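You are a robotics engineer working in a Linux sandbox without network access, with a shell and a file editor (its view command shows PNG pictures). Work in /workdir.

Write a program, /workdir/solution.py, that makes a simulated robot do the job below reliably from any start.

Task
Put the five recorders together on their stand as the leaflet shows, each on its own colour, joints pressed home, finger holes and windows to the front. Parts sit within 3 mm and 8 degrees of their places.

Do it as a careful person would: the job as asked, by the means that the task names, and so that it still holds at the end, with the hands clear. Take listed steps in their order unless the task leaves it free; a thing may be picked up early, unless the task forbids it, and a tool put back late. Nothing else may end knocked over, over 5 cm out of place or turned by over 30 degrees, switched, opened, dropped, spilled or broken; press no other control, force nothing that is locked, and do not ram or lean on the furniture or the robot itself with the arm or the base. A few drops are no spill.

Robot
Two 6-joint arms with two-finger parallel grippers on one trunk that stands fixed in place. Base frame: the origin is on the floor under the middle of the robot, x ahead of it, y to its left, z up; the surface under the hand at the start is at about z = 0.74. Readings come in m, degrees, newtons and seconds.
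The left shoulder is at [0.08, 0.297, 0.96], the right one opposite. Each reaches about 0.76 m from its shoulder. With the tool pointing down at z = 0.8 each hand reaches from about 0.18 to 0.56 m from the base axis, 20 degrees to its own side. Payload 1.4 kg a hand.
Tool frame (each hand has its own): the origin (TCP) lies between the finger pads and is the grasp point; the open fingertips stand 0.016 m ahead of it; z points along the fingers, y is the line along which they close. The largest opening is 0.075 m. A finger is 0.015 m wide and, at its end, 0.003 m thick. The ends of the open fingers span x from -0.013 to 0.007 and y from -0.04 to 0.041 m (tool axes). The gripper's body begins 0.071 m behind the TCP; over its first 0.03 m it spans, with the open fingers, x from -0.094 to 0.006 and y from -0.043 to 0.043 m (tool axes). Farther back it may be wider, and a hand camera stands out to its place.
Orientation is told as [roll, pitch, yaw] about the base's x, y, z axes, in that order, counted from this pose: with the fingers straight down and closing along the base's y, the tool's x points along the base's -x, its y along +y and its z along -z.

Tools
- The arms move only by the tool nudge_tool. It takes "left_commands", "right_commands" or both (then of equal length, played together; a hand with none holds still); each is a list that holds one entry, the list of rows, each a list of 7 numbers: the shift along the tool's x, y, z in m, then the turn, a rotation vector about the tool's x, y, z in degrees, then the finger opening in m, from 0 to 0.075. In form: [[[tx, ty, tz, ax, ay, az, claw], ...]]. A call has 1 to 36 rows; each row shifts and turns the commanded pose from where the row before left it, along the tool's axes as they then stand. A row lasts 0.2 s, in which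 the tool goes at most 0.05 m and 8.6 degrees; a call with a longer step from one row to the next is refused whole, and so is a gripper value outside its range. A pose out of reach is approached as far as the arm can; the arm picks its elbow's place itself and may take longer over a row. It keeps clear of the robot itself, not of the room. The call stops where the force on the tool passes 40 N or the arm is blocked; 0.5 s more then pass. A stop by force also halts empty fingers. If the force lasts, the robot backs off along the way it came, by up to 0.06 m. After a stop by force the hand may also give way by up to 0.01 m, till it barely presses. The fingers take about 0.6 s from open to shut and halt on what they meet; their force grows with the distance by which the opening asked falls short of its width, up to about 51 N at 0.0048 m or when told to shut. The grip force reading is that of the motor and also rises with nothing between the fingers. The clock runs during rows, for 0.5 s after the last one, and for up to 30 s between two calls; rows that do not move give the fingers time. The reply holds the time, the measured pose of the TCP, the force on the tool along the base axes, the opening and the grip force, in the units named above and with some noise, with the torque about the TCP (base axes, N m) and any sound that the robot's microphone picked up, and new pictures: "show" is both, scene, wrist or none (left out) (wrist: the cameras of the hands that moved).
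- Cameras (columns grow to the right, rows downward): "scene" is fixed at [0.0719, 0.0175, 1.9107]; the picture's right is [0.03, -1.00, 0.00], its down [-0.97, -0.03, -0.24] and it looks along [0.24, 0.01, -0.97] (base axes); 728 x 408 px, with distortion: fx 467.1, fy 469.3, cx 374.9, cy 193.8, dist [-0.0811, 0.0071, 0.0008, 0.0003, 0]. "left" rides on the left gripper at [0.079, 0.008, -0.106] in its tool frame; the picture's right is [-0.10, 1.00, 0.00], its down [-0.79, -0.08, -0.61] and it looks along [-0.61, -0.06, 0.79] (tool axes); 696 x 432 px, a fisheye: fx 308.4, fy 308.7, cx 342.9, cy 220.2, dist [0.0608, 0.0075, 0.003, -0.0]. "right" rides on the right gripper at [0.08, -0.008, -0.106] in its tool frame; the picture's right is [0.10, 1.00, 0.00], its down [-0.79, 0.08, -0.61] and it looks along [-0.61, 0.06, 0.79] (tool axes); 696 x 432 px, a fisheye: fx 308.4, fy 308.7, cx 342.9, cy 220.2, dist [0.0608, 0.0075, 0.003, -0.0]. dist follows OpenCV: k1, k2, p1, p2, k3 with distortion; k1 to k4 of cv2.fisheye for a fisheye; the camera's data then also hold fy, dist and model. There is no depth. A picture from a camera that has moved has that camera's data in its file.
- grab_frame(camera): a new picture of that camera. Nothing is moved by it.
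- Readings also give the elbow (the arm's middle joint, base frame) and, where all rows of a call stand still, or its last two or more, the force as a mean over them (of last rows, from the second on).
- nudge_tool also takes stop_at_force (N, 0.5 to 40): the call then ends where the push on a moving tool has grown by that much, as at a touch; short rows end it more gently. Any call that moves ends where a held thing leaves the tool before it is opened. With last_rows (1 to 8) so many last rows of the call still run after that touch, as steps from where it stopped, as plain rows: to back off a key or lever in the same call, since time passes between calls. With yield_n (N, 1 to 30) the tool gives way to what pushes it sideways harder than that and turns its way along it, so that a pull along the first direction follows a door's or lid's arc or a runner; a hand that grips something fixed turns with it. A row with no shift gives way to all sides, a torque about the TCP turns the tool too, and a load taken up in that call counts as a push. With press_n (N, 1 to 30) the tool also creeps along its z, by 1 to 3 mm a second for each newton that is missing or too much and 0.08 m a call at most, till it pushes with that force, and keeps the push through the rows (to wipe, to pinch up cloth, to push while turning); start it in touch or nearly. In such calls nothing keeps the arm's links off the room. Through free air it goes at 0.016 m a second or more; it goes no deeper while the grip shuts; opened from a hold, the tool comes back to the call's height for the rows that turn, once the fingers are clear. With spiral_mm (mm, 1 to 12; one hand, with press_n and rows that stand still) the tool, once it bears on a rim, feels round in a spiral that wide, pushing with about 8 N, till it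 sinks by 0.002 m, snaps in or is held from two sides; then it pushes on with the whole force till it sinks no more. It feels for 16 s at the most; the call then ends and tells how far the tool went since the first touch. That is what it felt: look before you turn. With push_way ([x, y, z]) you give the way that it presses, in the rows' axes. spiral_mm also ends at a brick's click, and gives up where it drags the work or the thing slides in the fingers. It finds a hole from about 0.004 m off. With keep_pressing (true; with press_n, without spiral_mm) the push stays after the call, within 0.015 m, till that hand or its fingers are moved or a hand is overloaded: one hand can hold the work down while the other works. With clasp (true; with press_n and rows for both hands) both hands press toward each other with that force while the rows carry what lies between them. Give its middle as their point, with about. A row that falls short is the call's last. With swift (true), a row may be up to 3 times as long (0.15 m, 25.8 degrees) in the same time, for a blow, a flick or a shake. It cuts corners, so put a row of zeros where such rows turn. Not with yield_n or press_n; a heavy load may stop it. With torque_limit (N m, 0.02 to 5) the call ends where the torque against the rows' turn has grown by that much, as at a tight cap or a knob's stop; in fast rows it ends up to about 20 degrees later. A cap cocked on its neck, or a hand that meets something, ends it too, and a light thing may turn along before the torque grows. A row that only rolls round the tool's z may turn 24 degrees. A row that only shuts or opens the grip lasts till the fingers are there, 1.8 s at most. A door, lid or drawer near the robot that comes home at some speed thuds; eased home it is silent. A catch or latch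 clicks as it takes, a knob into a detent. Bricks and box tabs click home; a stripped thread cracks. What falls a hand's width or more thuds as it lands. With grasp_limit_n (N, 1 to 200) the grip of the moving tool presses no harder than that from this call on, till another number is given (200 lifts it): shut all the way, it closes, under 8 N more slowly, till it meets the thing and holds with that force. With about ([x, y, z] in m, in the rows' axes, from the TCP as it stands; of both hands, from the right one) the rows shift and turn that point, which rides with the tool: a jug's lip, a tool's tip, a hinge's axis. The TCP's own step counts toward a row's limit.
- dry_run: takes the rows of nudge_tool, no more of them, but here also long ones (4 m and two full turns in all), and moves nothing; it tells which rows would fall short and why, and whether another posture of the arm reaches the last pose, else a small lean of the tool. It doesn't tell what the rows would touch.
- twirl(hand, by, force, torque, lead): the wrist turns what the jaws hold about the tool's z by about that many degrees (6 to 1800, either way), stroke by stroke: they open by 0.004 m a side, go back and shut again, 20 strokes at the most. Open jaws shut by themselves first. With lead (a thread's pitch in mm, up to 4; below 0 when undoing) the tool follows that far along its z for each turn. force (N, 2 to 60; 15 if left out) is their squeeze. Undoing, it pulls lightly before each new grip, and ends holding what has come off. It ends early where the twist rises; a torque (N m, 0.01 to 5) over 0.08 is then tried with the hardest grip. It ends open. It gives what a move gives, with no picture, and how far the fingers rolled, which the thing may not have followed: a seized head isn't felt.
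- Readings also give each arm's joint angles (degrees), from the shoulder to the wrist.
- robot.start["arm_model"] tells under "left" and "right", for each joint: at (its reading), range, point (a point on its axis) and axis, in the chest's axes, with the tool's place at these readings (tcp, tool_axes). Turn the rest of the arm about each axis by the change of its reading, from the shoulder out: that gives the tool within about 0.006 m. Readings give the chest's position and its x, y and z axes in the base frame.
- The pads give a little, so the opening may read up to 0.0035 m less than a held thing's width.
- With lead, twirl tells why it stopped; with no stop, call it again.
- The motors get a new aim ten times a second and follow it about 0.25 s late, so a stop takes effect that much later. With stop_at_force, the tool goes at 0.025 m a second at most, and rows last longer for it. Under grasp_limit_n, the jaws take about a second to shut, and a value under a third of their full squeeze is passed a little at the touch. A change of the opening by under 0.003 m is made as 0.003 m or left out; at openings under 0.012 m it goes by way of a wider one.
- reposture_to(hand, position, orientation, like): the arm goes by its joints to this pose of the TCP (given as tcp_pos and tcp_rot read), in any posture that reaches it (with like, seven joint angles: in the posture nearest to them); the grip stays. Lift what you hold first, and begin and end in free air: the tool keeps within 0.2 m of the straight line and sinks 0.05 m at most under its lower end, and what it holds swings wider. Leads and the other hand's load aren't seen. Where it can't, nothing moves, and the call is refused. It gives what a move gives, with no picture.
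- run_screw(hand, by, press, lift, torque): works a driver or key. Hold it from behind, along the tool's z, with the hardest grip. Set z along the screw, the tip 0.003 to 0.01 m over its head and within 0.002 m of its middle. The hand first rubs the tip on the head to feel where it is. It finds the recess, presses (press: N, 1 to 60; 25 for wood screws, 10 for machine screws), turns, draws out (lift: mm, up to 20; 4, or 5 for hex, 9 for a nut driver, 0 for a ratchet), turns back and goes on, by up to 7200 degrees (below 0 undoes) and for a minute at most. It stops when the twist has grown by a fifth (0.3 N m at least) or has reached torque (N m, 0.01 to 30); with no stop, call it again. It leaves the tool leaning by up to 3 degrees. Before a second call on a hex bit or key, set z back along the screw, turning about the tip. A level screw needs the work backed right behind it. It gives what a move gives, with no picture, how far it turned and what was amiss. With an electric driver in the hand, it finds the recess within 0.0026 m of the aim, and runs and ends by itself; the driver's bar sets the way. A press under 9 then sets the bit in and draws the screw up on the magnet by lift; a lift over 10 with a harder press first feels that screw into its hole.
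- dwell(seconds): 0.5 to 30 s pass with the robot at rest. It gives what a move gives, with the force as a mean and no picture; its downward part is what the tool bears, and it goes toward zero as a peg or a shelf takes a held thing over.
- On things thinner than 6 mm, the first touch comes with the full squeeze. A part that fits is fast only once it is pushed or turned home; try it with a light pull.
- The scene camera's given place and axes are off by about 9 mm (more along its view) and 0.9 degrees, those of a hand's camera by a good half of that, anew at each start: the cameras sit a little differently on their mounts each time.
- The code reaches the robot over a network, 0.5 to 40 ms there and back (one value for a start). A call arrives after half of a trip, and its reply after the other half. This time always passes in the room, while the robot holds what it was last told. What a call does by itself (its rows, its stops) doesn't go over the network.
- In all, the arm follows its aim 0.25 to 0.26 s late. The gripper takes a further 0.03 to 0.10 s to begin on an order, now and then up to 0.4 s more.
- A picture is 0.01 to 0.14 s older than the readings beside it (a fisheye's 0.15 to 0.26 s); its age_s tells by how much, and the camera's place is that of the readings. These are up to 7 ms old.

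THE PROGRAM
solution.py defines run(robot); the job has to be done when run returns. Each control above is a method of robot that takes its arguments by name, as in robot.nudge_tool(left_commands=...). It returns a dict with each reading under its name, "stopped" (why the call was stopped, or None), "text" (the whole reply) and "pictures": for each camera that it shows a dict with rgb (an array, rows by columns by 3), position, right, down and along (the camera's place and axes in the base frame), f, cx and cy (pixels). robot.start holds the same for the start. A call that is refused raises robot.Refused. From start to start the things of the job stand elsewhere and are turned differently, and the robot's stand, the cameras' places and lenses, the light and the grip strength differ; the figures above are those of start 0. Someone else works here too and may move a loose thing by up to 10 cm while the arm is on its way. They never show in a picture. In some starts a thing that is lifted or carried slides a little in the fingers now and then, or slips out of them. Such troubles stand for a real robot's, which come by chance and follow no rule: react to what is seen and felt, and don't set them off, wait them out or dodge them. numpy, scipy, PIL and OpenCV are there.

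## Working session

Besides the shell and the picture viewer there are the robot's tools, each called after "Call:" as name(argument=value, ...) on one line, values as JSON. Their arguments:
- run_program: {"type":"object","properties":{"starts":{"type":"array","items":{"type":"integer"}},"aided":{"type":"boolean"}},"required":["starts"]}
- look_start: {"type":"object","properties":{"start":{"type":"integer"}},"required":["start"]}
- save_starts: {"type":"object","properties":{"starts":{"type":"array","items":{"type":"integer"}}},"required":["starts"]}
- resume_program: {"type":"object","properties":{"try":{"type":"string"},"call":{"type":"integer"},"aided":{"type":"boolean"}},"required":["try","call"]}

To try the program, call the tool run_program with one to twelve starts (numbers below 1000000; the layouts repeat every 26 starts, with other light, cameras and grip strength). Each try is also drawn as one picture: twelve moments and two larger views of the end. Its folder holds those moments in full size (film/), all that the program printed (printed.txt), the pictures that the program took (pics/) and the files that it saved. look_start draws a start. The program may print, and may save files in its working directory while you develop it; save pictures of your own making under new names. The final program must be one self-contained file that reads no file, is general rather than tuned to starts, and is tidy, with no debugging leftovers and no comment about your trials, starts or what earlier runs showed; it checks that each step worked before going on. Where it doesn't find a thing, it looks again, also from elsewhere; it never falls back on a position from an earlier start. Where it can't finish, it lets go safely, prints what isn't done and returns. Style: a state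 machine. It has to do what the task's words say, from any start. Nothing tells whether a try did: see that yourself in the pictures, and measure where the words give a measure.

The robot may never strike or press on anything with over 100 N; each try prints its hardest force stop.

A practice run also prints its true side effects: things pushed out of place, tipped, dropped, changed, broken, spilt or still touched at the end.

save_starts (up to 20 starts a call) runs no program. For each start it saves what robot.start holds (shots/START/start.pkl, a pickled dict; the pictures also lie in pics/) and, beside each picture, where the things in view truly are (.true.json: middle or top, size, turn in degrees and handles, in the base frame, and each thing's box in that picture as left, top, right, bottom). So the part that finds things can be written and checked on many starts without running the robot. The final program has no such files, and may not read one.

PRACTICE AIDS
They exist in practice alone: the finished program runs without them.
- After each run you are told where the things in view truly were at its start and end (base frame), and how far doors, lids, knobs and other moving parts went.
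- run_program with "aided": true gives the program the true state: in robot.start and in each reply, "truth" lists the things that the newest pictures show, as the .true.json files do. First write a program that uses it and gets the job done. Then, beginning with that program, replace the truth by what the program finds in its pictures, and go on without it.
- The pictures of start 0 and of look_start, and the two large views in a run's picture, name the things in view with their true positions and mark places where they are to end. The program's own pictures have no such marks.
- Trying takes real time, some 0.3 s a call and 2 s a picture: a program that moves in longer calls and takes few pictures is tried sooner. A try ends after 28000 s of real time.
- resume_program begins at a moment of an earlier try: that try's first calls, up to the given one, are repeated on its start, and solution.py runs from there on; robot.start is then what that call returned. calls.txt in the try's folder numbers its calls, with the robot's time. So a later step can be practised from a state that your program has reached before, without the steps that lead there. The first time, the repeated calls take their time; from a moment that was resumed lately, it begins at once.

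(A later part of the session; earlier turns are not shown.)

```bash
cd /workdir/dev; cat base0.py kin0.py kin1.py cal0.py base1.py base2.py
```

```text
import numpy as np, cv2, pickle, time, os
from scipy.spatial.transform import Rotation as Rot
R0=np.diag([-1.,1,-1])
def rpy2R(r): return Rot.from_euler('xyz',r,degrees=True).as_matrix()@R0
def R2rpy(R): return Rot.from_matrix(R@R0).as_euler('xyz',degrees=True)
def toolR(yaw,lean,roll=0):
    """lean: 0 down, 90 level, toward yaw; roll about tool z"""
    return Rot.from_euler('z',yaw,degrees=True).as_matrix()@Rot.from_euler('y',-lean,degrees=True).as_matrix()@R0@Rot.from_euler('z',roll,degrees=True).as_matrix()
class Hand:
    def __init__(s,robot,side,log):
        s.r=robot;s.side=side;s.log=log;s.take(robot.start);s.cp=s.p.copy();s.cR=s.R.copy();s.grip=.075
    def take(s,rep):
        s.rep=rep;s.p=np.array(rep[s.side+'_tcp_pos']);s.R=rpy2R(rep[s.side+'_tcp_rot']);s.q=np.array(rep[s.side+'_joint angles'])
    def go(s,p,R=None,grip=None,show='none',step=.03,still=0,**kw):
        R=s.cR if R is None else R; p=np.array(p,float)
        if grip is not None: s.grip=grip
        rv=Rot.from_matrix(s.cR.T@R).as_rotvec()
        n=int(max(1,np.ceil(np.linalg.norm(p-s.cp)/step),np.ceil(np.degrees(np.linalg.norm(rv))/8)))
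        rows=[];Rc=s.cR
        for i in range(n):
            rows.append([*map(float,Rc.T@(p-s.cp)/n),*map(float,np.degrees(rv)/n),s.grip]);Rc=Rc@Rot.from_rotvec(rv/n).as_matrix()
        rows+=[[0,0,0,0,0,0,s.grip]]*still
        rep=s.r.nudge_tool(**{s.side+'_commands':[rows]},show=show,**kw)
        s.cp=p;s.cR=R;s.take(rep)
        print(s.side,'go',p.round(4),'err mm',((s.p-p)*1000).round(1),'deg',np.degrees(Rot.from_matrix(s.R@R.T).as_rotvec()).round(1),'F',rep[s.side+'_force'],'q',s.q,'w',rep[s.side+'_grip_width'],rep['stopped'],'t',rep['clock'])
        return rep
    def shot(s,cam=None):
        rep=s.r.grab_frame(camera=cam or s.side); s.log.append(rep); return rep
import numpy as np
def Rx(a): c,s=np.cos(a),np.sin(a); return np.array([[1,0,0],[0,c,-s],[0,s,c]])
def Ry(a): c,s=np.cos(a),np.sin(a); return np.array([[c,0,s],[0,1,0],[-s,0,c]])
def Rz(a): c,s=np.cos(a),np.sin(a); return np.array([[c,-s,0],[s,c,0],[0,0,1]])
G=np.array([.02,.264,.245,.06,.0737,.1665,.0439,0.96,0.06,.3,0])
def canon(side,q):
    q=np.radians(np.array(q)[[0,1,3,4,5,6]]); q[4]-=np.pi/2
    return q*([-1,1,1,1,-1,-1] if side=='left' else 1)
def fk(side,q,G=G):
    p=np.array([G[8],G[9] if side=='left' else -G[9],G[7]]);R=Rz(q[0]);p=p+R@[G[0],0,0]
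    R=R@Ry(q[1]);p=p+R@[0,0,G[1]]
    R=R@Ry(q[2]);p=p+R@[-G[3],0,G[2]]
    R=R@Ry(q[3]);p=p+R@[0,0,G[4]]
    R=R@Rx(q[4])@Rz(q[5]);p=p+R@[G[6],G[10],G[5]]
    return p,R
def ik(side,p,R):
    w=p-R@[G[6],G[10],G[5]]-[G[8],G[9] if side=='left' else -G[9],G[7]]
    q0=np.arctan2(w[1],w[0]);M=Rz(-q0)@R
    q4=np.arcsin(-M[1,2]);ph=np.arctan2(M[0,2],M[2,2])%(2*np.pi);q5=np.arctan2(M[1,0],M[1,1])
    r=np.hypot(w[0],w[1])-G[0]-G[4]*np.sin(ph);z=w[2]-G[4]*np.cos(ph)
    a=G[1];b=np.hypot(G[2],G[3]);e=np.arccos((r*r+z*z-a*a-b*b)/(2*a*b))
    q1=np.arctan2(r,z)-np.arctan2(b*np.sin(e),a+b*np.cos(e));q2=e+np.arctan2(G[3],G[2])
    return np.array([q0,q1,q2,ph-q1-q2,q4,q5])
def rot(ax,a):
    c,s=np.cos(a),np.sin(a);R=np.zeros(np.shape(a)+(3,3));i,j=(ax+1)%3,(ax+2)%3
    R[...,ax,ax]=1;R[...,i,i]=c;R[...,j,j]=c;R[...,i,j]=-s;R[...,j,i]=s;return R
def fkv(sg,q,full=False):
    p=np.array([.06,0,.96])+np.outer(sg,[0,.3,0]);R=rot(2,q[:,0]);O=[p];A=[R[:,:,2]];p=p+R@[G[0],0,0]
    O.append(p);A.append(R[:,:,1]);R=R@rot(1,q[:,1]);p=p+R@[0,0,G[1]]
    O.append(p);A.append(R[:,:,1]);R=R@rot(1,q[:,2]);p=p+R@[-G[3],0,G[2]]
    O.append(p);A.append(R[:,:,1]);R=R@rot(1,q[:,3]);p=p+R@[0,0,G[4]]
    O.append(p);A.append(R[:,:,0]);R=R@rot(0,q[:,4]);O.append(p);A.append(R[:,:,2]);R=R@rot(2,q[:,5]);p=p+R@[G[6],0,G[5]]
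    return (p,R,np.array(O),np.array(A)) if full else (p,R)
def gravity(sg,q):
    p,R,O,A=fkv(sg,q,True)
    M=[(1,1.47,(O[1]+O[2])/2),(2,.98,(O[2]+O[3])/2),(3,.47,O[3]*.3+O[4]*.7),(4,.40,O[4]+R[:,:,2]*.02),(5,.7,O[4]+R[:,:,2]*.075)]
    return np.stack([sum(m*np.einsum('ni,ni->n',A[j],np.cross(c-O[j],[0,0,-9.81])) for k,m,c in M if k>=j) for j in range(6)],1)
CAL=np.array([[[0.014318, 0.002791, 0.005556, -0.004507, 0.021694, -0.038098], [0.0, 0.000521, 0.002115, 0.00156, 0.001655, 0.0], [0.0, 0.000447, 0.000889, 0.003179, 0.001809, 0.0], [-0.003248, -0.000943, -0.000763, -0.001896, -0.003304, -0.002955], [0.082798, 0.009646, -0.11145, -0.501245, -0.541391, 1.602], [0.006356, 0.007415, 0.001516, -0.003689, -0.013487, -0.013634]], [[0.007204, 0.003791, 0.008632, -0.022029, -0.006962, -0.041481], [0.0, 0.000824, 4.7e-05, 0.002647, 0.004635, 0.0], [0.0, 0.002232, 0.001381, -0.002943, 0.00131, 0.0], [-0.002666, -0.001621, -0.002085, -0.002564, -0.001994, -0.002133], [0.072701, -0.007284, -0.106602, -0.531521, -0.476589, 1.416053], [-0.002218, 0.005782, 0.004512, -0.004296, -0.014783, -0.013707]]])
class Arm:
    def __init__(s,robot,side,log):
        s.r=robot;s.side=side;s.log=log;s.take(robot.start);s.qc=canon(side,robot.start['arm_model'][side]['at']);s.grip=.075
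    def take(s,rep):
        s.rep=rep;s.q=canon(s.side,rep[s.side+'_joint angles']);s.p,s.R=fk(s.side,s.q);s.F=np.array(rep[s.side+'_force']);s.w=rep[s.side+'_grip_width']
    def send(s,qs,grip=None,**kw):
        if grip is not None: s.grip=grip
        p,R=fk(s.side,s.qc);rows=[]
        qq=[];last=s.qc
        for q in qs:
            a,b=fk(s.side,last),fk(s.side,q);n=int(max(np.linalg.norm(a[0]-b[0])/.047,Rot.from_matrix(a[1].T@b[1]).magnitude()/.145))+1
            qq+=[last+(q-last)*k/n for k in range(1,n+1)];last=q
        for q in qq:
            p2,R2=fk(s.side,q);rows.append([*map(float,R.T@(p2-p)),*map(float,Rot.from_matrix(R.T@R2).as_rotvec(degrees=True)),s.grip]);p,R=p2,R2
        rep=s.r.nudge_tool(**{s.side+'_commands':[rows]},**kw)
        q0=s.q;s.qc=np.array(qs[-1]);s.take(rep)
        s.log.append(dict(kind='move',side=s.side,qs=np.array(qs),q0=q0,q=s.q,rep=rep))
        if rep['stopped']: print('STOPPED',rep['stopped'])
        return rep
    def goq(s,q,still=1,**kw):
        d=q-s.qc
        for n in range(2,35):
            t=np.arange(n+1)/n;t=.5-.5*np.cos(np.pi*t);qs=s.qc+t[:,None]*d;P=[fk(s.side,x) for x in qs]
            if all(np.linalg.norm(a[0]-b[0])<.04 and Rot.from_matrix(a[1].T@b[1]).magnitude()<.14 for a,b in zip(P,P[1:])): break
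        return s.send(list(qs[1:])+[q]*still,**kw)
    def go(s,p,R,**kw):
        q=ik(s.side,np.array(p),R);assert okq(q),(p,np.degrees(q))
        return s.goq(q,**kw)
    def shot(s,tag=''):
        rep=s.r.grab_frame(camera=s.side); s.log.append(dict(kind='shot',side=s.side,q=s.q,qc=s.qc,w=s.w,pic=rep['pictures'][s.side],truth=rep.get('truth'),tag=tag)); return rep
LO=np.radians([-148,-88,16,-88,-88,-118]);HI=np.radians([148,118,175,88,88,118])
def okq(q,m=3): return bool(np.all(q>LO+np.radians(m)) and np.all(q<HI-np.radians(m)))
np.set_printoptions(suppress=True,linewidth=220,precision=3)
np.seterr(all='ignore')
HP=np.radians([.48,1.1,1.05,1.15,.98,.9]);HM=np.radians([.48,1.35,1.05,1.25,.98,.9])
def truepose(side,q,way):
    h=int(side=='right');T=CAL[h];sg=np.array([1-2*h]);tau=gravity(sg,q[None])[0]
    p,R=fk(side,q+T[0]+T[1]*tau+T[2]*np.tanh(tau/.05)+T[3]*way);B=Rot.from_rotvec(T[5,3:]).as_matrix();o=np.array([.06,.3*sg[0],.96])
    return o+B@(p-o)+T[5,:3],B@R
class Arm2(Arm):
    way=np.zeros(6)
    def take(s,rep):
        old=getattr(s,'q',None);Arm.take(s,rep)
        if old is not None: s.way=np.clip(s.way+(s.q-old)/np.radians(.15),-1,1)
        s.p,s.R=truepose(s.side,s.q,s.way)
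    def inv(s,p,R):
        q0=ik(s.side,np.array(p,float),R);q=q0.copy()
        for _ in range(5): q=q+q0-ik(s.side,*truepose(s.side,q,s.way))
        assert okq(q,1),(p,np.degrees(q))
        return q
    def comp(s,qs):
        out=[];q=s.q.copy();lead=s.qc-s.q
        for x in qs:
            m=np.abs(x-q)>np.radians(.08);lead=np.where(m,np.where(x>q,HP,-HM),lead);q=np.where(m,x,q);out.append(q+lead)
        return out
    def go(s,p,R,**kw): return s.goq(s.comp([s.inv(p,R)])[0],**kw)
    def line(s,p,R=None,step=.01,still=1,**kw):
        R=s.R if R is None else R;p=np.array(p);rv=Rot.from_matrix(R@s.R.T).as_rotvec();n=int(max(np.linalg.norm(p-s.p)/step,np.linalg.norm(rv)/.07))+1
        qs=s.comp([s.inv(s.p+(p-s.p)*t,Rot.from_rotvec(rv*t).as_matrix()@s.R) for t in np.arange(1,n+1)/n])
        return s.send(qs+[qs[-1]]*still,**kw)
    def trim(s,p,R,n=2):
        for _ in range(n):
            e=s.inv(p,R)-s.q;lead=s.qc-s.q;same=(lead*np.sign(e)>.6*HP)
            qc=np.where(np.abs(e)<np.radians(.08),s.qc,np.where(same,s.qc+e,s.q+e+np.where(e>0,HP,-HM)*.9));s.send([qc,qc])
    def jaws(s,w,**kw): return s.send([s.qc]*2,grip=w,**kw)
    def shot(s,tag=''):
        rep=Arm.shot(s,tag);T=CAL[int(s.side=='right')]
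        s.log[-1].update(P=s.p+s.R@T[4,:3],R=s.R@Rot.from_rotvec(T[4,3:]).as_matrix(),tools={a.side:(a.p,a.R,a.w) for a in ARMS});return rep
    def thing(s,name,rep=None):
        for t in (rep or s.rep)['truth']:
            if t['name']==name.replace(' ',' recorder '): return np.array(t['centre']),t['yaw'],t['tilt']
    def say(s,tag,name):
        t=s.thing(name);print(tag,'tcp',(s.p*1e3).round(1),'F',s.F,'w',s.w,s.rep[s.side+'_grasp_force'],'|',t and (t[0]*1e3,*t[1:]),[(k,v) for k,v in s.rep.items() if not k.startswith(('left_','right_','chest','truth','text','pict','clock','stopped')) and 'allow' not in k])
ARMS=[]
```

```bash
cd /workdir/dev; cat sfm.py cal4.py cal1.py lay.py mont.py view1.py view5.py exp3.py exp5.py
```

```text
import sys; sys.path.insert(0,'/workdir/dev')
from base0 import *; from kin0 import *
import scipy.sparse as sp
np.set_printoptions(suppress=True,linewidth=220,precision=2)
K0=np.array([308.4,308.7,342.9,220.2,.0608,.0075,.003])
def proj(X,K=K0):
    r=np.hypot(X[...,0],X[...,1])+1e-12;t=np.arctan2(r,X[...,2]);t2=t*t
    s=t*(1+t2*(K[4]+t2*(K[5]+t2*K[6])))/r
    return np.stack([K[0]*s*X[...,0]+K[2],K[1]*s*X[...,1]+K[3]],-1)
def rays(uv,K=K0):
    x=(uv[...,0]-K[2])/K[0];y=(uv[...,1]-K[3])/K[1];d=np.hypot(x,y)+1e-12;t=d.copy()
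    for _ in range(12): t2=t*t;t=d/(1+t2*(K[4]+t2*(K[5]+t2*K[6])))
    s=np.sin(t)/d;return np.stack([x*s,y*s,np.cos(t)],-1)
def campose(p): return p['position'],np.array([p['right'],p['down'],p['along']]).T
def tracks(S):
    sift=cv2.SIFT_create(1500,contrastThreshold=.015)
    masks={}
    for side in('left','right'):
        g=np.array([cv2.cvtColor(s['pic']['rgb'],cv2.COLOR_RGB2GRAY) for s in S if s['side']==side])
        masks[side]=cv2.erode((np.percentile(g,80,axis=0)>85).astype(np.uint8),np.ones((11,11)))
    F=[]
    for s in S:
        k,d=sift.detectAndCompute(cv2.cvtColor(s['pic']['rgb'],cv2.COLOR_RGB2GRAY),masks[s['side']])
        d=np.sqrt(d/d.sum(1,keepdims=True));F.append((np.array([x.pt for x in k])-.25,d))
    C=[campose(s['pic']) for s in S];par={}
    def find(a):
        while par.setdefault(a,a)!=a: par[a]=par[par[a]];a=par[a]
        return a
    for i in range(len(S)):
        dist=[np.linalg.norm(C[i][0]-c[0])+.25*np.arccos(np.clip(C[i][1][:,2]@c[1][:,2],-1,1)) for c in C]
        for j in np.argsort(dist)[1:14]:
            sim=F[i][1]@F[j][1].T;b=sim.argmax(1);ss=np.sort(sim,1)
            ok=(np.sqrt(2-2*np.minimum(ss[:,-1],1))<.72*np.sqrt(2-2*ss[:,-2]))&(sim.argmax(0)[b]==np.arange(len(b)))
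            a=np.nonzero(ok)[0];b=b[ok]
            if len(a)<20: continue
            ra,rb=rays(F[i][0][a]),rays(F[j][0][b])
            E,m=cv2.findEssentialMat(ra[:,:2]/ra[:,2:],rb[:,:2]/rb[:,2:],np.eye(3),cv2.RANSAC,.999,.004)
            if m is None or m.sum()<18: continue
            for x,y in zip(a[m[:,0]>0],b[m[:,0]>0]): par[find((i,x))]=find((j,y))
    T={}
    for k in list(par): T.setdefault(find(k),[]).append(k)
    T=[t for t in T.values() if len(t)>=3 and len({i for i,_ in t})==len(t)]
    ci=np.array([i for t in T for i,_ in t]);pi=np.array([n for n,t in enumerate(T) for _ in t]);uv=np.array([F[i][0][k] for t in T for i,k in t])
    return ci,pi,uv
def ba(poses,th,sig,ci,pi,uv,hand,X=None,it=25,nK=0,verb=False):
    """poses(th)->P(n,3),R(n,3,3); last 2*nK of th are intrinsics deltas"""
    P,R=poses(th);n=pi.max()+1
    if X is None:
        d=np.einsum('nij,nj->ni',R[ci],rays(uv));A=np.eye(3)-d[:,:,None]*d[:,None,:]+1e-3*np.eye(3)
        H=np.zeros((n,3,3));b=np.zeros((n,3));np.add.at(H,pi,A);np.add.at(b,pi,np.einsum('nij,nj->ni',A,P[ci]+d*.7));X=np.linalg.solve(H,b[...,None])[...,0]
    def pr(Y,th):
        out=np.zeros((len(Y),2))
        for h in(0,1):
            K=K0.copy()
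            if nK: K[:nK]+=th[len(th)-2*nK+h*nK:][:nK]
            m=hand[ci]==h;out[m]=proj(Y[m],K)
        return out
    for k in range(it):
        P,R=poses(th);Y=np.einsum('nji,nj->ni',R[ci],X[pi]-P[ci]);u0=pr(Y,th);r=u0-uv
        sc=max(.6,30*.6**k);e=np.linalg.norm(r,axis=1);w=np.sqrt(1/(1+(e/sc)**2))/.4
        JY=np.stack([(pr(Y+1e-6*v,th)-u0)/1e-6 for v in np.eye(3)],-1)*w[:,None,None];r=r*w[:,None]
        JX=JY@R[ci].transpose(0,2,1);Jr=np.cross(JX,(X[pi]-P[ci])[:,None,:]);Jc=np.concatenate([-JX,Jr],2)
        D=np.zeros((len(P)*6+2*nK,len(th)));JK=[]
        for a in range(len(th)):
            t=th.copy();t[a]+=1e-6
            if a>=len(th)-2*nK: JK.append(((pr(Y,t)-u0)*w[:,None]).ravel()/1e-6);D[a-len(th),a]=1;continue
            P2,R2=poses(t);M=R2@R.transpose(0,2,1);D[:len(P)*6,a]=np.c_[P2-P,M[:,2,1],M[:,0,2],M[:,1,0]].ravel()/1e-6
        m=len(ci);Jc=sp.bsr_matrix((Jc,ci,np.arange(m+1)),shape=(2*m,6*len(P))).tocsr()
        if nK: Jc=sp.hstack([Jc,sp.csr_matrix(np.array(JK).T)]).tocsr()
        Jp=sp.bsr_matrix((JX,pi,np.arange(m+1)),shape=(2*m,3*n)).tocsr()
        v=X-P.mean(0);nv=np.linalg.norm(v,axis=1)[:,None,None];RAD=v[:,:,None]*v[:,None,:]/nv**4*max(.003,30*.4**k)
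        H=np.zeros((n,3,3));np.add.at(H,pi,JX.transpose(0,2,1)@JX);Hi=sp.bsr_matrix((np.linalg.inv(H+np.eye(3)*1e-6+RAD),np.arange(n),np.arange(n+1))).tocsr()
        W=Jc.T@Jp;gp=Jp.T@r.ravel();A=(Jc.T@Jc-W@Hi@W.T).toarray();g=Jc.T@r.ravel()-W@(Hi@gp)
        A=D.T@A@D+np.diag(1/sig**2);dt=-np.linalg.solve(A,D.T@g+th/sig**2)
        X=X-(Hi@(gp+W.T@(D@dt))).reshape(-1,3);th=th+dt
        if verb: print(k,np.median(e))
    return th,X,e,np.sqrt(np.diag(np.linalg.inv(A)))
if __name__=='__main__':
    for d in sys.argv[1:]:
        log=pickle.load(open(d+'/log.pkl','rb'));S=[]
        for i,l in enumerate(log):
            if l['kind']=='shot': l['dq']=log[i-1]['q']-log[i-1]['q0'];S.append(l)
        t=tracks(S);print(len(t[0]),t[1].max(),np.bincount(t[0]))
        for s in S: s['pic']={k:v for k,v in s['pic'].items() if k!='rgb'}
        pickle.dump((S,t),open(d+'/tr.pkl','wb'))
from cal1 import *
KP=np.array([80,80,80,10,10,10.])
for d in sys.argv[1:]:
    S,ci,pi,uv,hand,sg,q,mp,mR=load(d);g=gravity(sg,q);lead=np.array([s['qc'] for s in S])-q;tm=KP*lead-g
    def poses(th):
        T=th[:72].reshape(2,6,6)[hand];qq=q+T[:,0]+T[:,1]*g+T[:,2]*KP*lead+T[:,3]*np.tanh(tm/t0)
        if len(th)>100: qq=qq+th[72:72+q.size].reshape(-1,6)
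        p,R=fkv(sg,qq);B=Rot.from_rotvec(T[:,5,3:]).as_matrix();o=np.array([.06,0,.96])+np.outer(sg,[0,.3,0])
        p=o+np.einsum('nij,nj->ni',B,p-o)+T[:,5,:3];R=B@R
        return p+np.einsum('nij,nj->ni',R,mp[hand]+T[:,4,:3]),R@Rot.from_rotvec(T[:,4,3:]).as_matrix()@mR[hand]
    X=None;th=np.zeros(82)
    s=np.array([[.05]*6,[.02]*6,[.02]*6,[.003]*6,[.01]*3+[.01]*3,[.005]*3+[.012]*3]);sig=np.r_[s.ravel(),s.ravel(),[5,5,5,5,.02]*2]
    for t0 in(.02,.3,KP*.004,.1):
        th,X,e,sd=ba(poses,th,sig,ci,pi,uv,hand,X,nK=5,it=14);print(t0,np.median(e))
    print(np.hstack([th[:72].reshape(2,6,6)[h]*np.array([[57.3]*6]*4+[[1e3]*3+[57.3]*3]*2) for h in(0,1)]))
    P0,R0_=poses(th)
    th,X,e,sd=ba(poses,np.r_[th[:72],np.zeros(q.size),th[72:]],np.r_[sig[:72],np.full(q.size,.002),sig[72:]],ci,pi,uv,hand,X,nK=5,it=14);print('free',np.median(e),th[-10:])
    res=np.degrees(th[72:-10].reshape(-1,6));print(res.std(0));P,R=poses(th);print((P-P0).std(0)*1e3,Rot.from_matrix(R@R0_.transpose(0,2,1)).as_rotvec(degrees=True).std(0))
    dq=np.degrees([s['dq'] for s in S]);print([np.corrcoef(res[:,j],dq[:,j])[0,1].round(2) for j in range(6)])
    for i in np.argsort(-np.abs(res).max(1))[:5]: print(i,res[i],dq[i].round(),np.degrees(q[i]).round(),np.degrees(lead[i]))
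from sfm import *
def rot(ax,a):
    c,s=np.cos(a),np.sin(a);R=np.zeros(np.shape(a)+(3,3));i,j=(ax+1)%3,(ax+2)%3
    R[...,ax,ax]=1;R[...,i,i]=c;R[...,j,j]=c;R[...,i,j]=-s;R[...,j,i]=s;return R
def fkv(sg,q,full=False):
    p=np.array([.06,0,.96])+np.outer(sg,[0,.3,0]);R=rot(2,q[:,0]);O=[p];A=[R[:,:,2]];p=p+R@[G[0],0,0]
    O.append(p);A.append(R[:,:,1]);R=R@rot(1,q[:,1]);p=p+R@[0,0,G[1]]
    O.append(p);A.append(R[:,:,1]);R=R@rot(1,q[:,2]);p=p+R@[-G[3],0,G[2]]
    O.append(p);A.append(R[:,:,1]);R=R@rot(1,q[:,3]);p=p+R@[0,0,G[4]]
    O.append(p);A.append(R[:,:,0]);R=R@rot(0,q[:,4]);O.append(p);A.append(R[:,:,2]);R=R@rot(2,q[:,5]);p=p+R@[G[6],0,G[5]]
    return (p,R,np.array(O),np.array(A)) if full else (p,R)
def gravity(sg,q):
    p,R,O,A=fkv(sg,q,True)
    M=[(1,1.47,(O[1]+O[2])/2),(2,.98,(O[2]+O[3])/2),(3,.47,O[3]*.3+O[4]*.7),(4,.40,O[4]+R[:,:,2]*.02),(5,.7,O[4]+R[:,:,2]*.075)]
    return np.stack([sum(m*np.einsum('ni,ni->n',A[j],np.cross(c-O[j],[0,0,-9.81])) for k,m,c in M if k>=j) for j in range(6)],1)
def load(d):
    S,(ci,pi,uv)=pickle.load(open(d+'/tr.pkl','rb'))
    hand=np.array([s['side']=='right' for s in S])*1;sg=1-2*hand;q=np.array([s['q'] for s in S]);p,R=fkv(sg,q)
    C=[campose(s['pic']) for s in S];CP=np.array([c[0] for c in C]);CR=Rot.from_matrix([c[1] for c in C]).as_matrix()
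    mp=np.array([np.einsum('nji,nj->ni',R,CP-p)[hand==h].mean(0) for h in(0,1)]);mR=np.array([Rot.from_matrix((R.transpose(0,2,1)@CR)[hand==h]).mean().as_matrix() for h in(0,1)])
    R=CR@mR[hand].transpose(0,2,1);p=CP-np.einsum('nij,nj->ni',R,mp[hand]);q2=np.array([ik(s['side'],a,b) for s,a,b in zip(S,p,R)])
    return S,ci,pi,uv,hand,sg,q2,mp,mR
if __name__=='__main__':
  for d in sys.argv[1:]:
    S,ci,pi,uv,hand,sg,q,mp,mR=load(d);tau=gravity(sg,q);dq=np.sign([s['dq'] for s in S]);print(mp*1e3)
    def poses(th,res=None):
        T=th[:72].reshape(2,6,6)[hand];qq=q+T[:,0]+T[:,1]*tau+T[:,2]*np.tanh(tau/.05)+T[:,3]*dq
        if len(th)>100: qq=qq+th[72:72+q.size].reshape(-1,6)
        p,R=fkv(sg,qq);B=Rot.from_rotvec(T[:,5,3:]).as_matrix();o=np.array([.06,0,.96])+np.outer(sg,[0,.3,0])
        p=o+np.einsum('nij,nj->ni',B,p-o)+T[:,5,:3];R=B@R
        return p+np.einsum('nij,nj->ni',R,mp[hand]+T[:,4,:3]),R@Rot.from_rotvec(T[:,4,3:]).as_matrix()@mR[hand]
    X=None;th=np.zeros(82)
    for use in([1,0,0,0,1,0],[1,1,0,0,1,0],[1,1,1,1,1,0],[1,1,1,1,1,1]):
        s=np.array([[.05]*6,[.02]*6,[.02]*6,[.02]*6,[.01]*3+[.01]*3,[.003]*3+[.005]*3])*(np.array(use)[:,None]+1e-5)
        sig=np.r_[s.ravel(),s.ravel(),[5,5,5,5,.02]*2]
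        th,X,e,sd=ba(poses,th,sig,ci,pi,uv,hand,X,nK=5,it=20);print(use,np.median(e))
    for h in(0,1): print((th[:72].reshape(2,6,6)[h]*np.array([[57.3]*6]*4+[[1e3]*3+[57.3]*3]*2)))
    th,X,e,sd=ba(poses,np.r_[th[:72],np.zeros(q.size),th[72:]],np.r_[sig[:72],np.full(q.size,.01),sig[72:]],ci,pi,uv,hand,X,nK=5,it=20);print('free',np.median(e),th[-10:])
    res=np.degrees(th[72:-10].reshape(-1,6));print(res.std(0),np.degrees(sd[72:-10].reshape(-1,6).mean(0)))
    pickle.dump((th,X,poses(th)),open(d+'/ba.pkl','wb'))
import pickle,numpy as np,cv2,json
def truth(i):
    T={}
    for c in ['scene','left','right']:
        for t in json.load(open(f'/workdir/shots/{i}/pics/000_{c}.true.json'))['things']: T[t['name']]=t
    return T
COL={'red':(220,30,30),'cream':(230,220,160),'brown':(130,70,30),'blue':(40,70,220),'green':(30,160,50)}
if __name__=='__main__':
    ims=[]
    names=set()
    for i in range(26):
        T=truth(i); names|=set(T)
        im=np.full((300,560,3),90,np.uint8)
        P=lambda x,y:(int(280-y*400),int(340-x*400))
        for y in (.3,-.3): cv2.circle(im,P(.06,y),int(.5*400),(120,120,120),1)
        for n,t in T.items():
            c=COL.get(n.split()[0],(0,0,0)); x,y,z=t['centre']
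            a=np.radians(t['yaw'])
            if 'head' in n:
                L=t['size'][2]/2-.01
                cv2.line(im,P(x-L*np.cos(a),y-L*np.sin(a)),P(x+L*np.cos(a),y+L*np.sin(a)),c,10)
            elif 'recorder' in n: cv2.circle(im,P(x,y),6 if 'foot' in n else 4,c,-1); cv2.line(im,P(x,y),P(x+.03*np.cos(a),y+.03*np.sin(a)),(255,255,255),1)
            else:
                sx,sy=t['size'][0]/2,t['size'][1]/2
                cv2.polylines(im,[np.array([P(x+u*sx*np.cos(a)-v*sy*np.sin(a),y+u*sx*np.sin(a)+v*sy*np.cos(a)) for u,v in [(1,1),(1,-1),(-1,-1),(-1,1)]])],True,c)
        cv2.putText(im,f'{i} n={len(T)}',(5,25),0,0.7,(255,255,0),2); im[:,-1]=0; im[-1]=0; ims.append(im)
        print(i,[(n[:2]+n.split()[-1][:1],t['size'][2],t['size'][0]) for n,t in T.items() if 'foot' in n], T.get('drying board',{}).get('foot_top_z'))
    print(names)
    ims+= [ims[0]*0]*2
    cv2.imwrite('dev/lay.png',np.vstack([np.hstack(ims[j*4:j*4+4]) for j in range(7)])[...,::-1])
import sys,cv2,numpy as np
def mont(ims,cols,out='/workdir/dev/a.png'):
    h=max(i.shape[0] for i in ims);w=max(i.shape[1] for i in ims)
    ims=[cv2.copyMakeBorder(i,0,h-i.shape[0],0,w-i.shape[1],0) for i in ims]
    while len(ims)%cols: ims.append(ims[0]*0)
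    cv2.imwrite(out,np.vstack([np.hstack(ims[j:j+cols]) for j in range(0,len(ims),cols)]))
if __name__=='__main__':
    cols=int(sys.argv[1]);sc=float(sys.argv[2]);ims=[]
    for f in sys.argv[3:]:
        im=cv2.resize(cv2.imread(f),None,fx=sc,fy=sc,interpolation=cv2.INTER_AREA if sc<1 else cv2.INTER_CUBIC);cv2.putText(im,f.split('/')[-1][:-4],(5,16),0,.5,(0,255,255),1);ims.append(im)
    mont(ims,cols)
from cal1 import *; from mont import mont
K=K0+[.1,-.3,-1.0,-.2,0,0,0]
def rect(rgb,P,R,o,u,v,w,h,res):
    a,b=np.meshgrid((np.arange(int(w/res))+.5)*res-w/2,(np.arange(int(h/res))+.5)*res-h/2)
    X=np.array(o)+a[...,None]*np.array(u)+b[...,None]*np.array(v);uv=proj((X-P)@R,K).astype(np.float32)
    return cv2.remap(rgb,uv[...,0],uv[...,1],cv2.INTER_CUBIC)
def grid(im,res,step=.01):
    h,w=im.shape[:2];o=im.copy()
    for k in range(-40,41):
        c=(255,255,0) if k==0 else (0,255,255) if k%5==0 else (255,255,255)
        x=int(round(w/2+k*step/res));y=int(round(h/2+k*step/res));cv2.line(o,(x,0),(x,h),c);cv2.line(o,(0,y),(w,y),c)
    return cv2.addWeighted(o,.3,im,.7,0)
if __name__=='__main__':
    d='../runs/006_start2';S=[l for l in pickle.load(open(d+'/log.pkl','rb')) if l['kind']=='shot'];th,X,(P,R)=pickle.load(open(d+'/ba.pkl','rb'))
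    c=np.array([.5,0,.76]);uv=proj(np.einsum('nji,nj->ni',R,c-P),K);ok=[i for i in np.argsort(np.linalg.norm(P-c,axis=1)) if 30<uv[i,1]<200 and 150<uv[i,0]<550][:24]
    for z in np.arange(.755,.768,.001):
        A=np.array([rect(S[i]['pic']['rgb'],P[i],R[i],[.5,0,z],[0,-1,0],[-1,0,0],.36,.06,.001) for i in ok]).astype(float);A=A/A.sum(-1,keepdims=True).clip(1);A-=np.median(A,(1,2),keepdims=True)
        print(round(z,3),np.abs(A-np.median(A,0)).mean().round(5),end=' | ')
    z=.762
    A=np.array([rect(S[i]['pic']['rgb'],P[i],R[i],[.5,0,z],[0,-1,0],[-1,0,0],.42,.12,.00025) for i in ok]);ims=[grid(np.clip(np.median(A,0)*1.8,0,255).astype(np.uint8),.00025)]
    A=np.array([rect(S[i]['pic']['rgb'],P[i],R[i],[.5,0,.78],[0,-1,0],[0,0,-1],.42,.08,.00025) for i in ok]);ims+=[grid(np.clip(np.median(A,0)*1.8,0,255).astype(np.uint8),.00025)]
    cv2.imwrite('a.png',np.vstack(ims)[...,::-1])
    m=(X[:,2]>.78)&(X[:,2]<1.15)&(X[:,0]>.6)&(X[:,0]<1.0)&(abs(X[:,1])<.3);print(np.percentile(X[m],[1,10,50,90,99],axis=0))
from view1 import *
S=[l for l in pickle.load(open('../runs/009_start0/log.pkl','rb')) if l['kind']=='shot']
S8=[l for l in pickle.load(open('../runs/008_start0/log.pkl','rb')) if l['kind']=='shot']
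ims=[]
for s in (S[1],S8[1]):
    p,R,w=s['tools'][s['side']];im=cv2.resize((255*(s['pic']['rgb']/255.)**.5).astype(np.uint8),None,fx=2,fy=2,interpolation=cv2.INTER_CUBIC)
    def line(pts,c):
        pts=np.array(pts);X=np.concatenate([np.linspace(a,b,10) for a,b in zip(pts,pts[1:])]);uv=proj((p+X@R.T-s['P'])@s['R'],K)*2+.5;cv2.polylines(im,[np.int32(uv*16)],False,c,1,cv2.LINE_AA,4)
    for sg in(1,-1):
        line([(x,sg*w/2,z) for x,z in [(0.006,0.015),(-0.005,0.015),(-0.044,-0.03),(-0.062,-0.045),(-0.085,-0.05),(-0.09,-0.075),(0.007,-0.075),(.006,.015)]],(255,0,0))
        line([(.006,sg*(w/2+.003),.015),(.007,sg*(w/2+.028),-.068),(.007,sg*(w/2+.028),-.075),(.007,sg*w/2,-.075)],(0,255,0))
    line([(.004,-.043,-.08),(.004,.043,-.08),(.0,.043,-.105),(.0,-.043,-.105),(.004,-.043,-.08)],(0,255,255))
    ims.append(im[::-1,::-1,::-1][:560,280:-280])
mont(ims,2)
def run(robot):
    log=[];rng=np.random.default_rng(1)
    L=Arm(robot,'left',log);R=Arm(robot,'right',log)
    R.go([.25,-.55,1.05],toolR(-50,30));L.go([.25,.55,1.05],toolR(50,30))
    for A,sg in((L,1),(R,-1)):
        home=A.qc.copy();n=0
        while n<45:
            p=np.array([rng.uniform(.25,.58),sg*rng.uniform(-.1,.5),rng.uniform(.87,1.12)])
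            az=np.degrees(np.arctan2(-p[1],.7-p[0]))+rng.uniform(-30,30);lean=rng.uniform(0,70)
            q=ik(A.side,p,toolR(az,lean,rng.uniform(-25,25)))
            if not okq(q): continue
            ok=True
            for t in np.linspace(0,1,15):
                pp,RR=fk(A.side,A.qc+t*(q-A.qc))
                for x in (pp,pp+RR@[.1,0,-.106]):
                    if x[2]<(.98 if x[1]<-.1 and x[0]>.27 else .865): ok=False
            if not ok: continue
            A.goq(q,still=2);A.shot();n+=1
        A.go([.33,sg*.15,1.08],toolR(-sg*30,45));A.goq(home)
    t=time.time()
    p,Rr=fk('left',L.qc)
    rep=robot.reposture_to(hand='left',position=list(map(float,p)),orientation=list(map(float,R2rpy(Rr))));print(np.degrees(L.q-L.qc));print(log[-1]['rep']['clock'],rep['text'][:300],time.time()-t);L.take(rep);print(np.degrees(L.q-L.qc))
    pickle.dump(log,open('log.pkl','wb'))
def run(robot):
    log=[]
    L=Arm2(robot,'left',log);R=Arm2(robot,'right',log);ARMS[:]=[L,R]
    try: work(robot,L,R)
    finally: pickle.dump(log,open('log.pkl','wb'))
U=np.array([0,0,1.])
def pick(A,name,dz,T):
    for _ in range(2):
        f=A.thing(name)[0]+dz*U;A.go(f-.06*T[:,2],T,grip=.05);A.shot(name)
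    f=A.thing(name)[0]+dz*U;A.line(f,T);A.trim(f,T,1);A.shot(name);A.say('at',name);A.jaws(0);A.shot(name);A.say('shut',name)
def push(A,d,n,name,T):
    p=A.p.copy();dq=A.inv(p+d,T)-A.inv(p,T)
    for k in range(n):
        rep=A.send([A.qc+dq]*3);A.say('push',name)
        if rep['stopped']: A.qc=A.q.copy();break
def work(robot,L,R):
    peg=np.array([.45,.124,.765])
    L.go([.41,.25,.86],toolR(-70,40))
    n='cream foot';T=toolR(-40,35);pick(R,n,.023,T)
    R.line(R.p+.2*U,T,step=.03);T=toolR(40,35);R.go([.3,-.13,1.],T);p=peg+(.056+.05)*U;R.go(p+.02*U,T);R.line(p,T);R.trim(p,T);R.say('over',n)
    p[:2]+=peg[:2]-R.thing(n)[0][:2];p[1]+=.003;R.trim(p,T);R.say('over',n);R.shot('over');L.shot('over')
    for k in range(1,8): R.line(p-U*.0075*k,T,step=.004);R.say('down',n)
    push(R,-.003*U,5,n,T);R.line(R.p+.001*U,T)
    R.jaws(.045);R.say('open',n);R.line(p+.0*U,T);R.shot('placed');L.shot('placed');R.say('up',n)
    R.go([.3,-.15,.97],toolR(0,50))
    n='cream body';T=toolR(-10,60);pick(R,n,.035,T)
    R.line(R.p+.1*U,T);R.say('up',n);R.go([.34,-.1,.99],T);T=toolR(25,60)
    p=peg+(.066+.1145+.008)*U;R.go(p+.02*U,T);R.line(p,T);R.trim(p,T);R.say('over',n)
    p[:2]+=R.thing('cream foot')[0][:2]-R.thing(n)[0][:2];R.trim(p,T);R.say('over',n);R.shot('over');L.shot('over')
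    for k in range(1,4): R.line(p-U*.003*k,T,step=.003);R.say('down',n)
    push(R,-.003*U,16,n,T);R.say('foot','cream foot')
    L.shot('in');R.shot('in')
    R.line(R.p+.001*U,T);R.jaws(.045);R.say('open',n);R.line(R.p-T[:,2]*.06,T);R.shot('placed');L.shot('placed');R.say('up',n)
```

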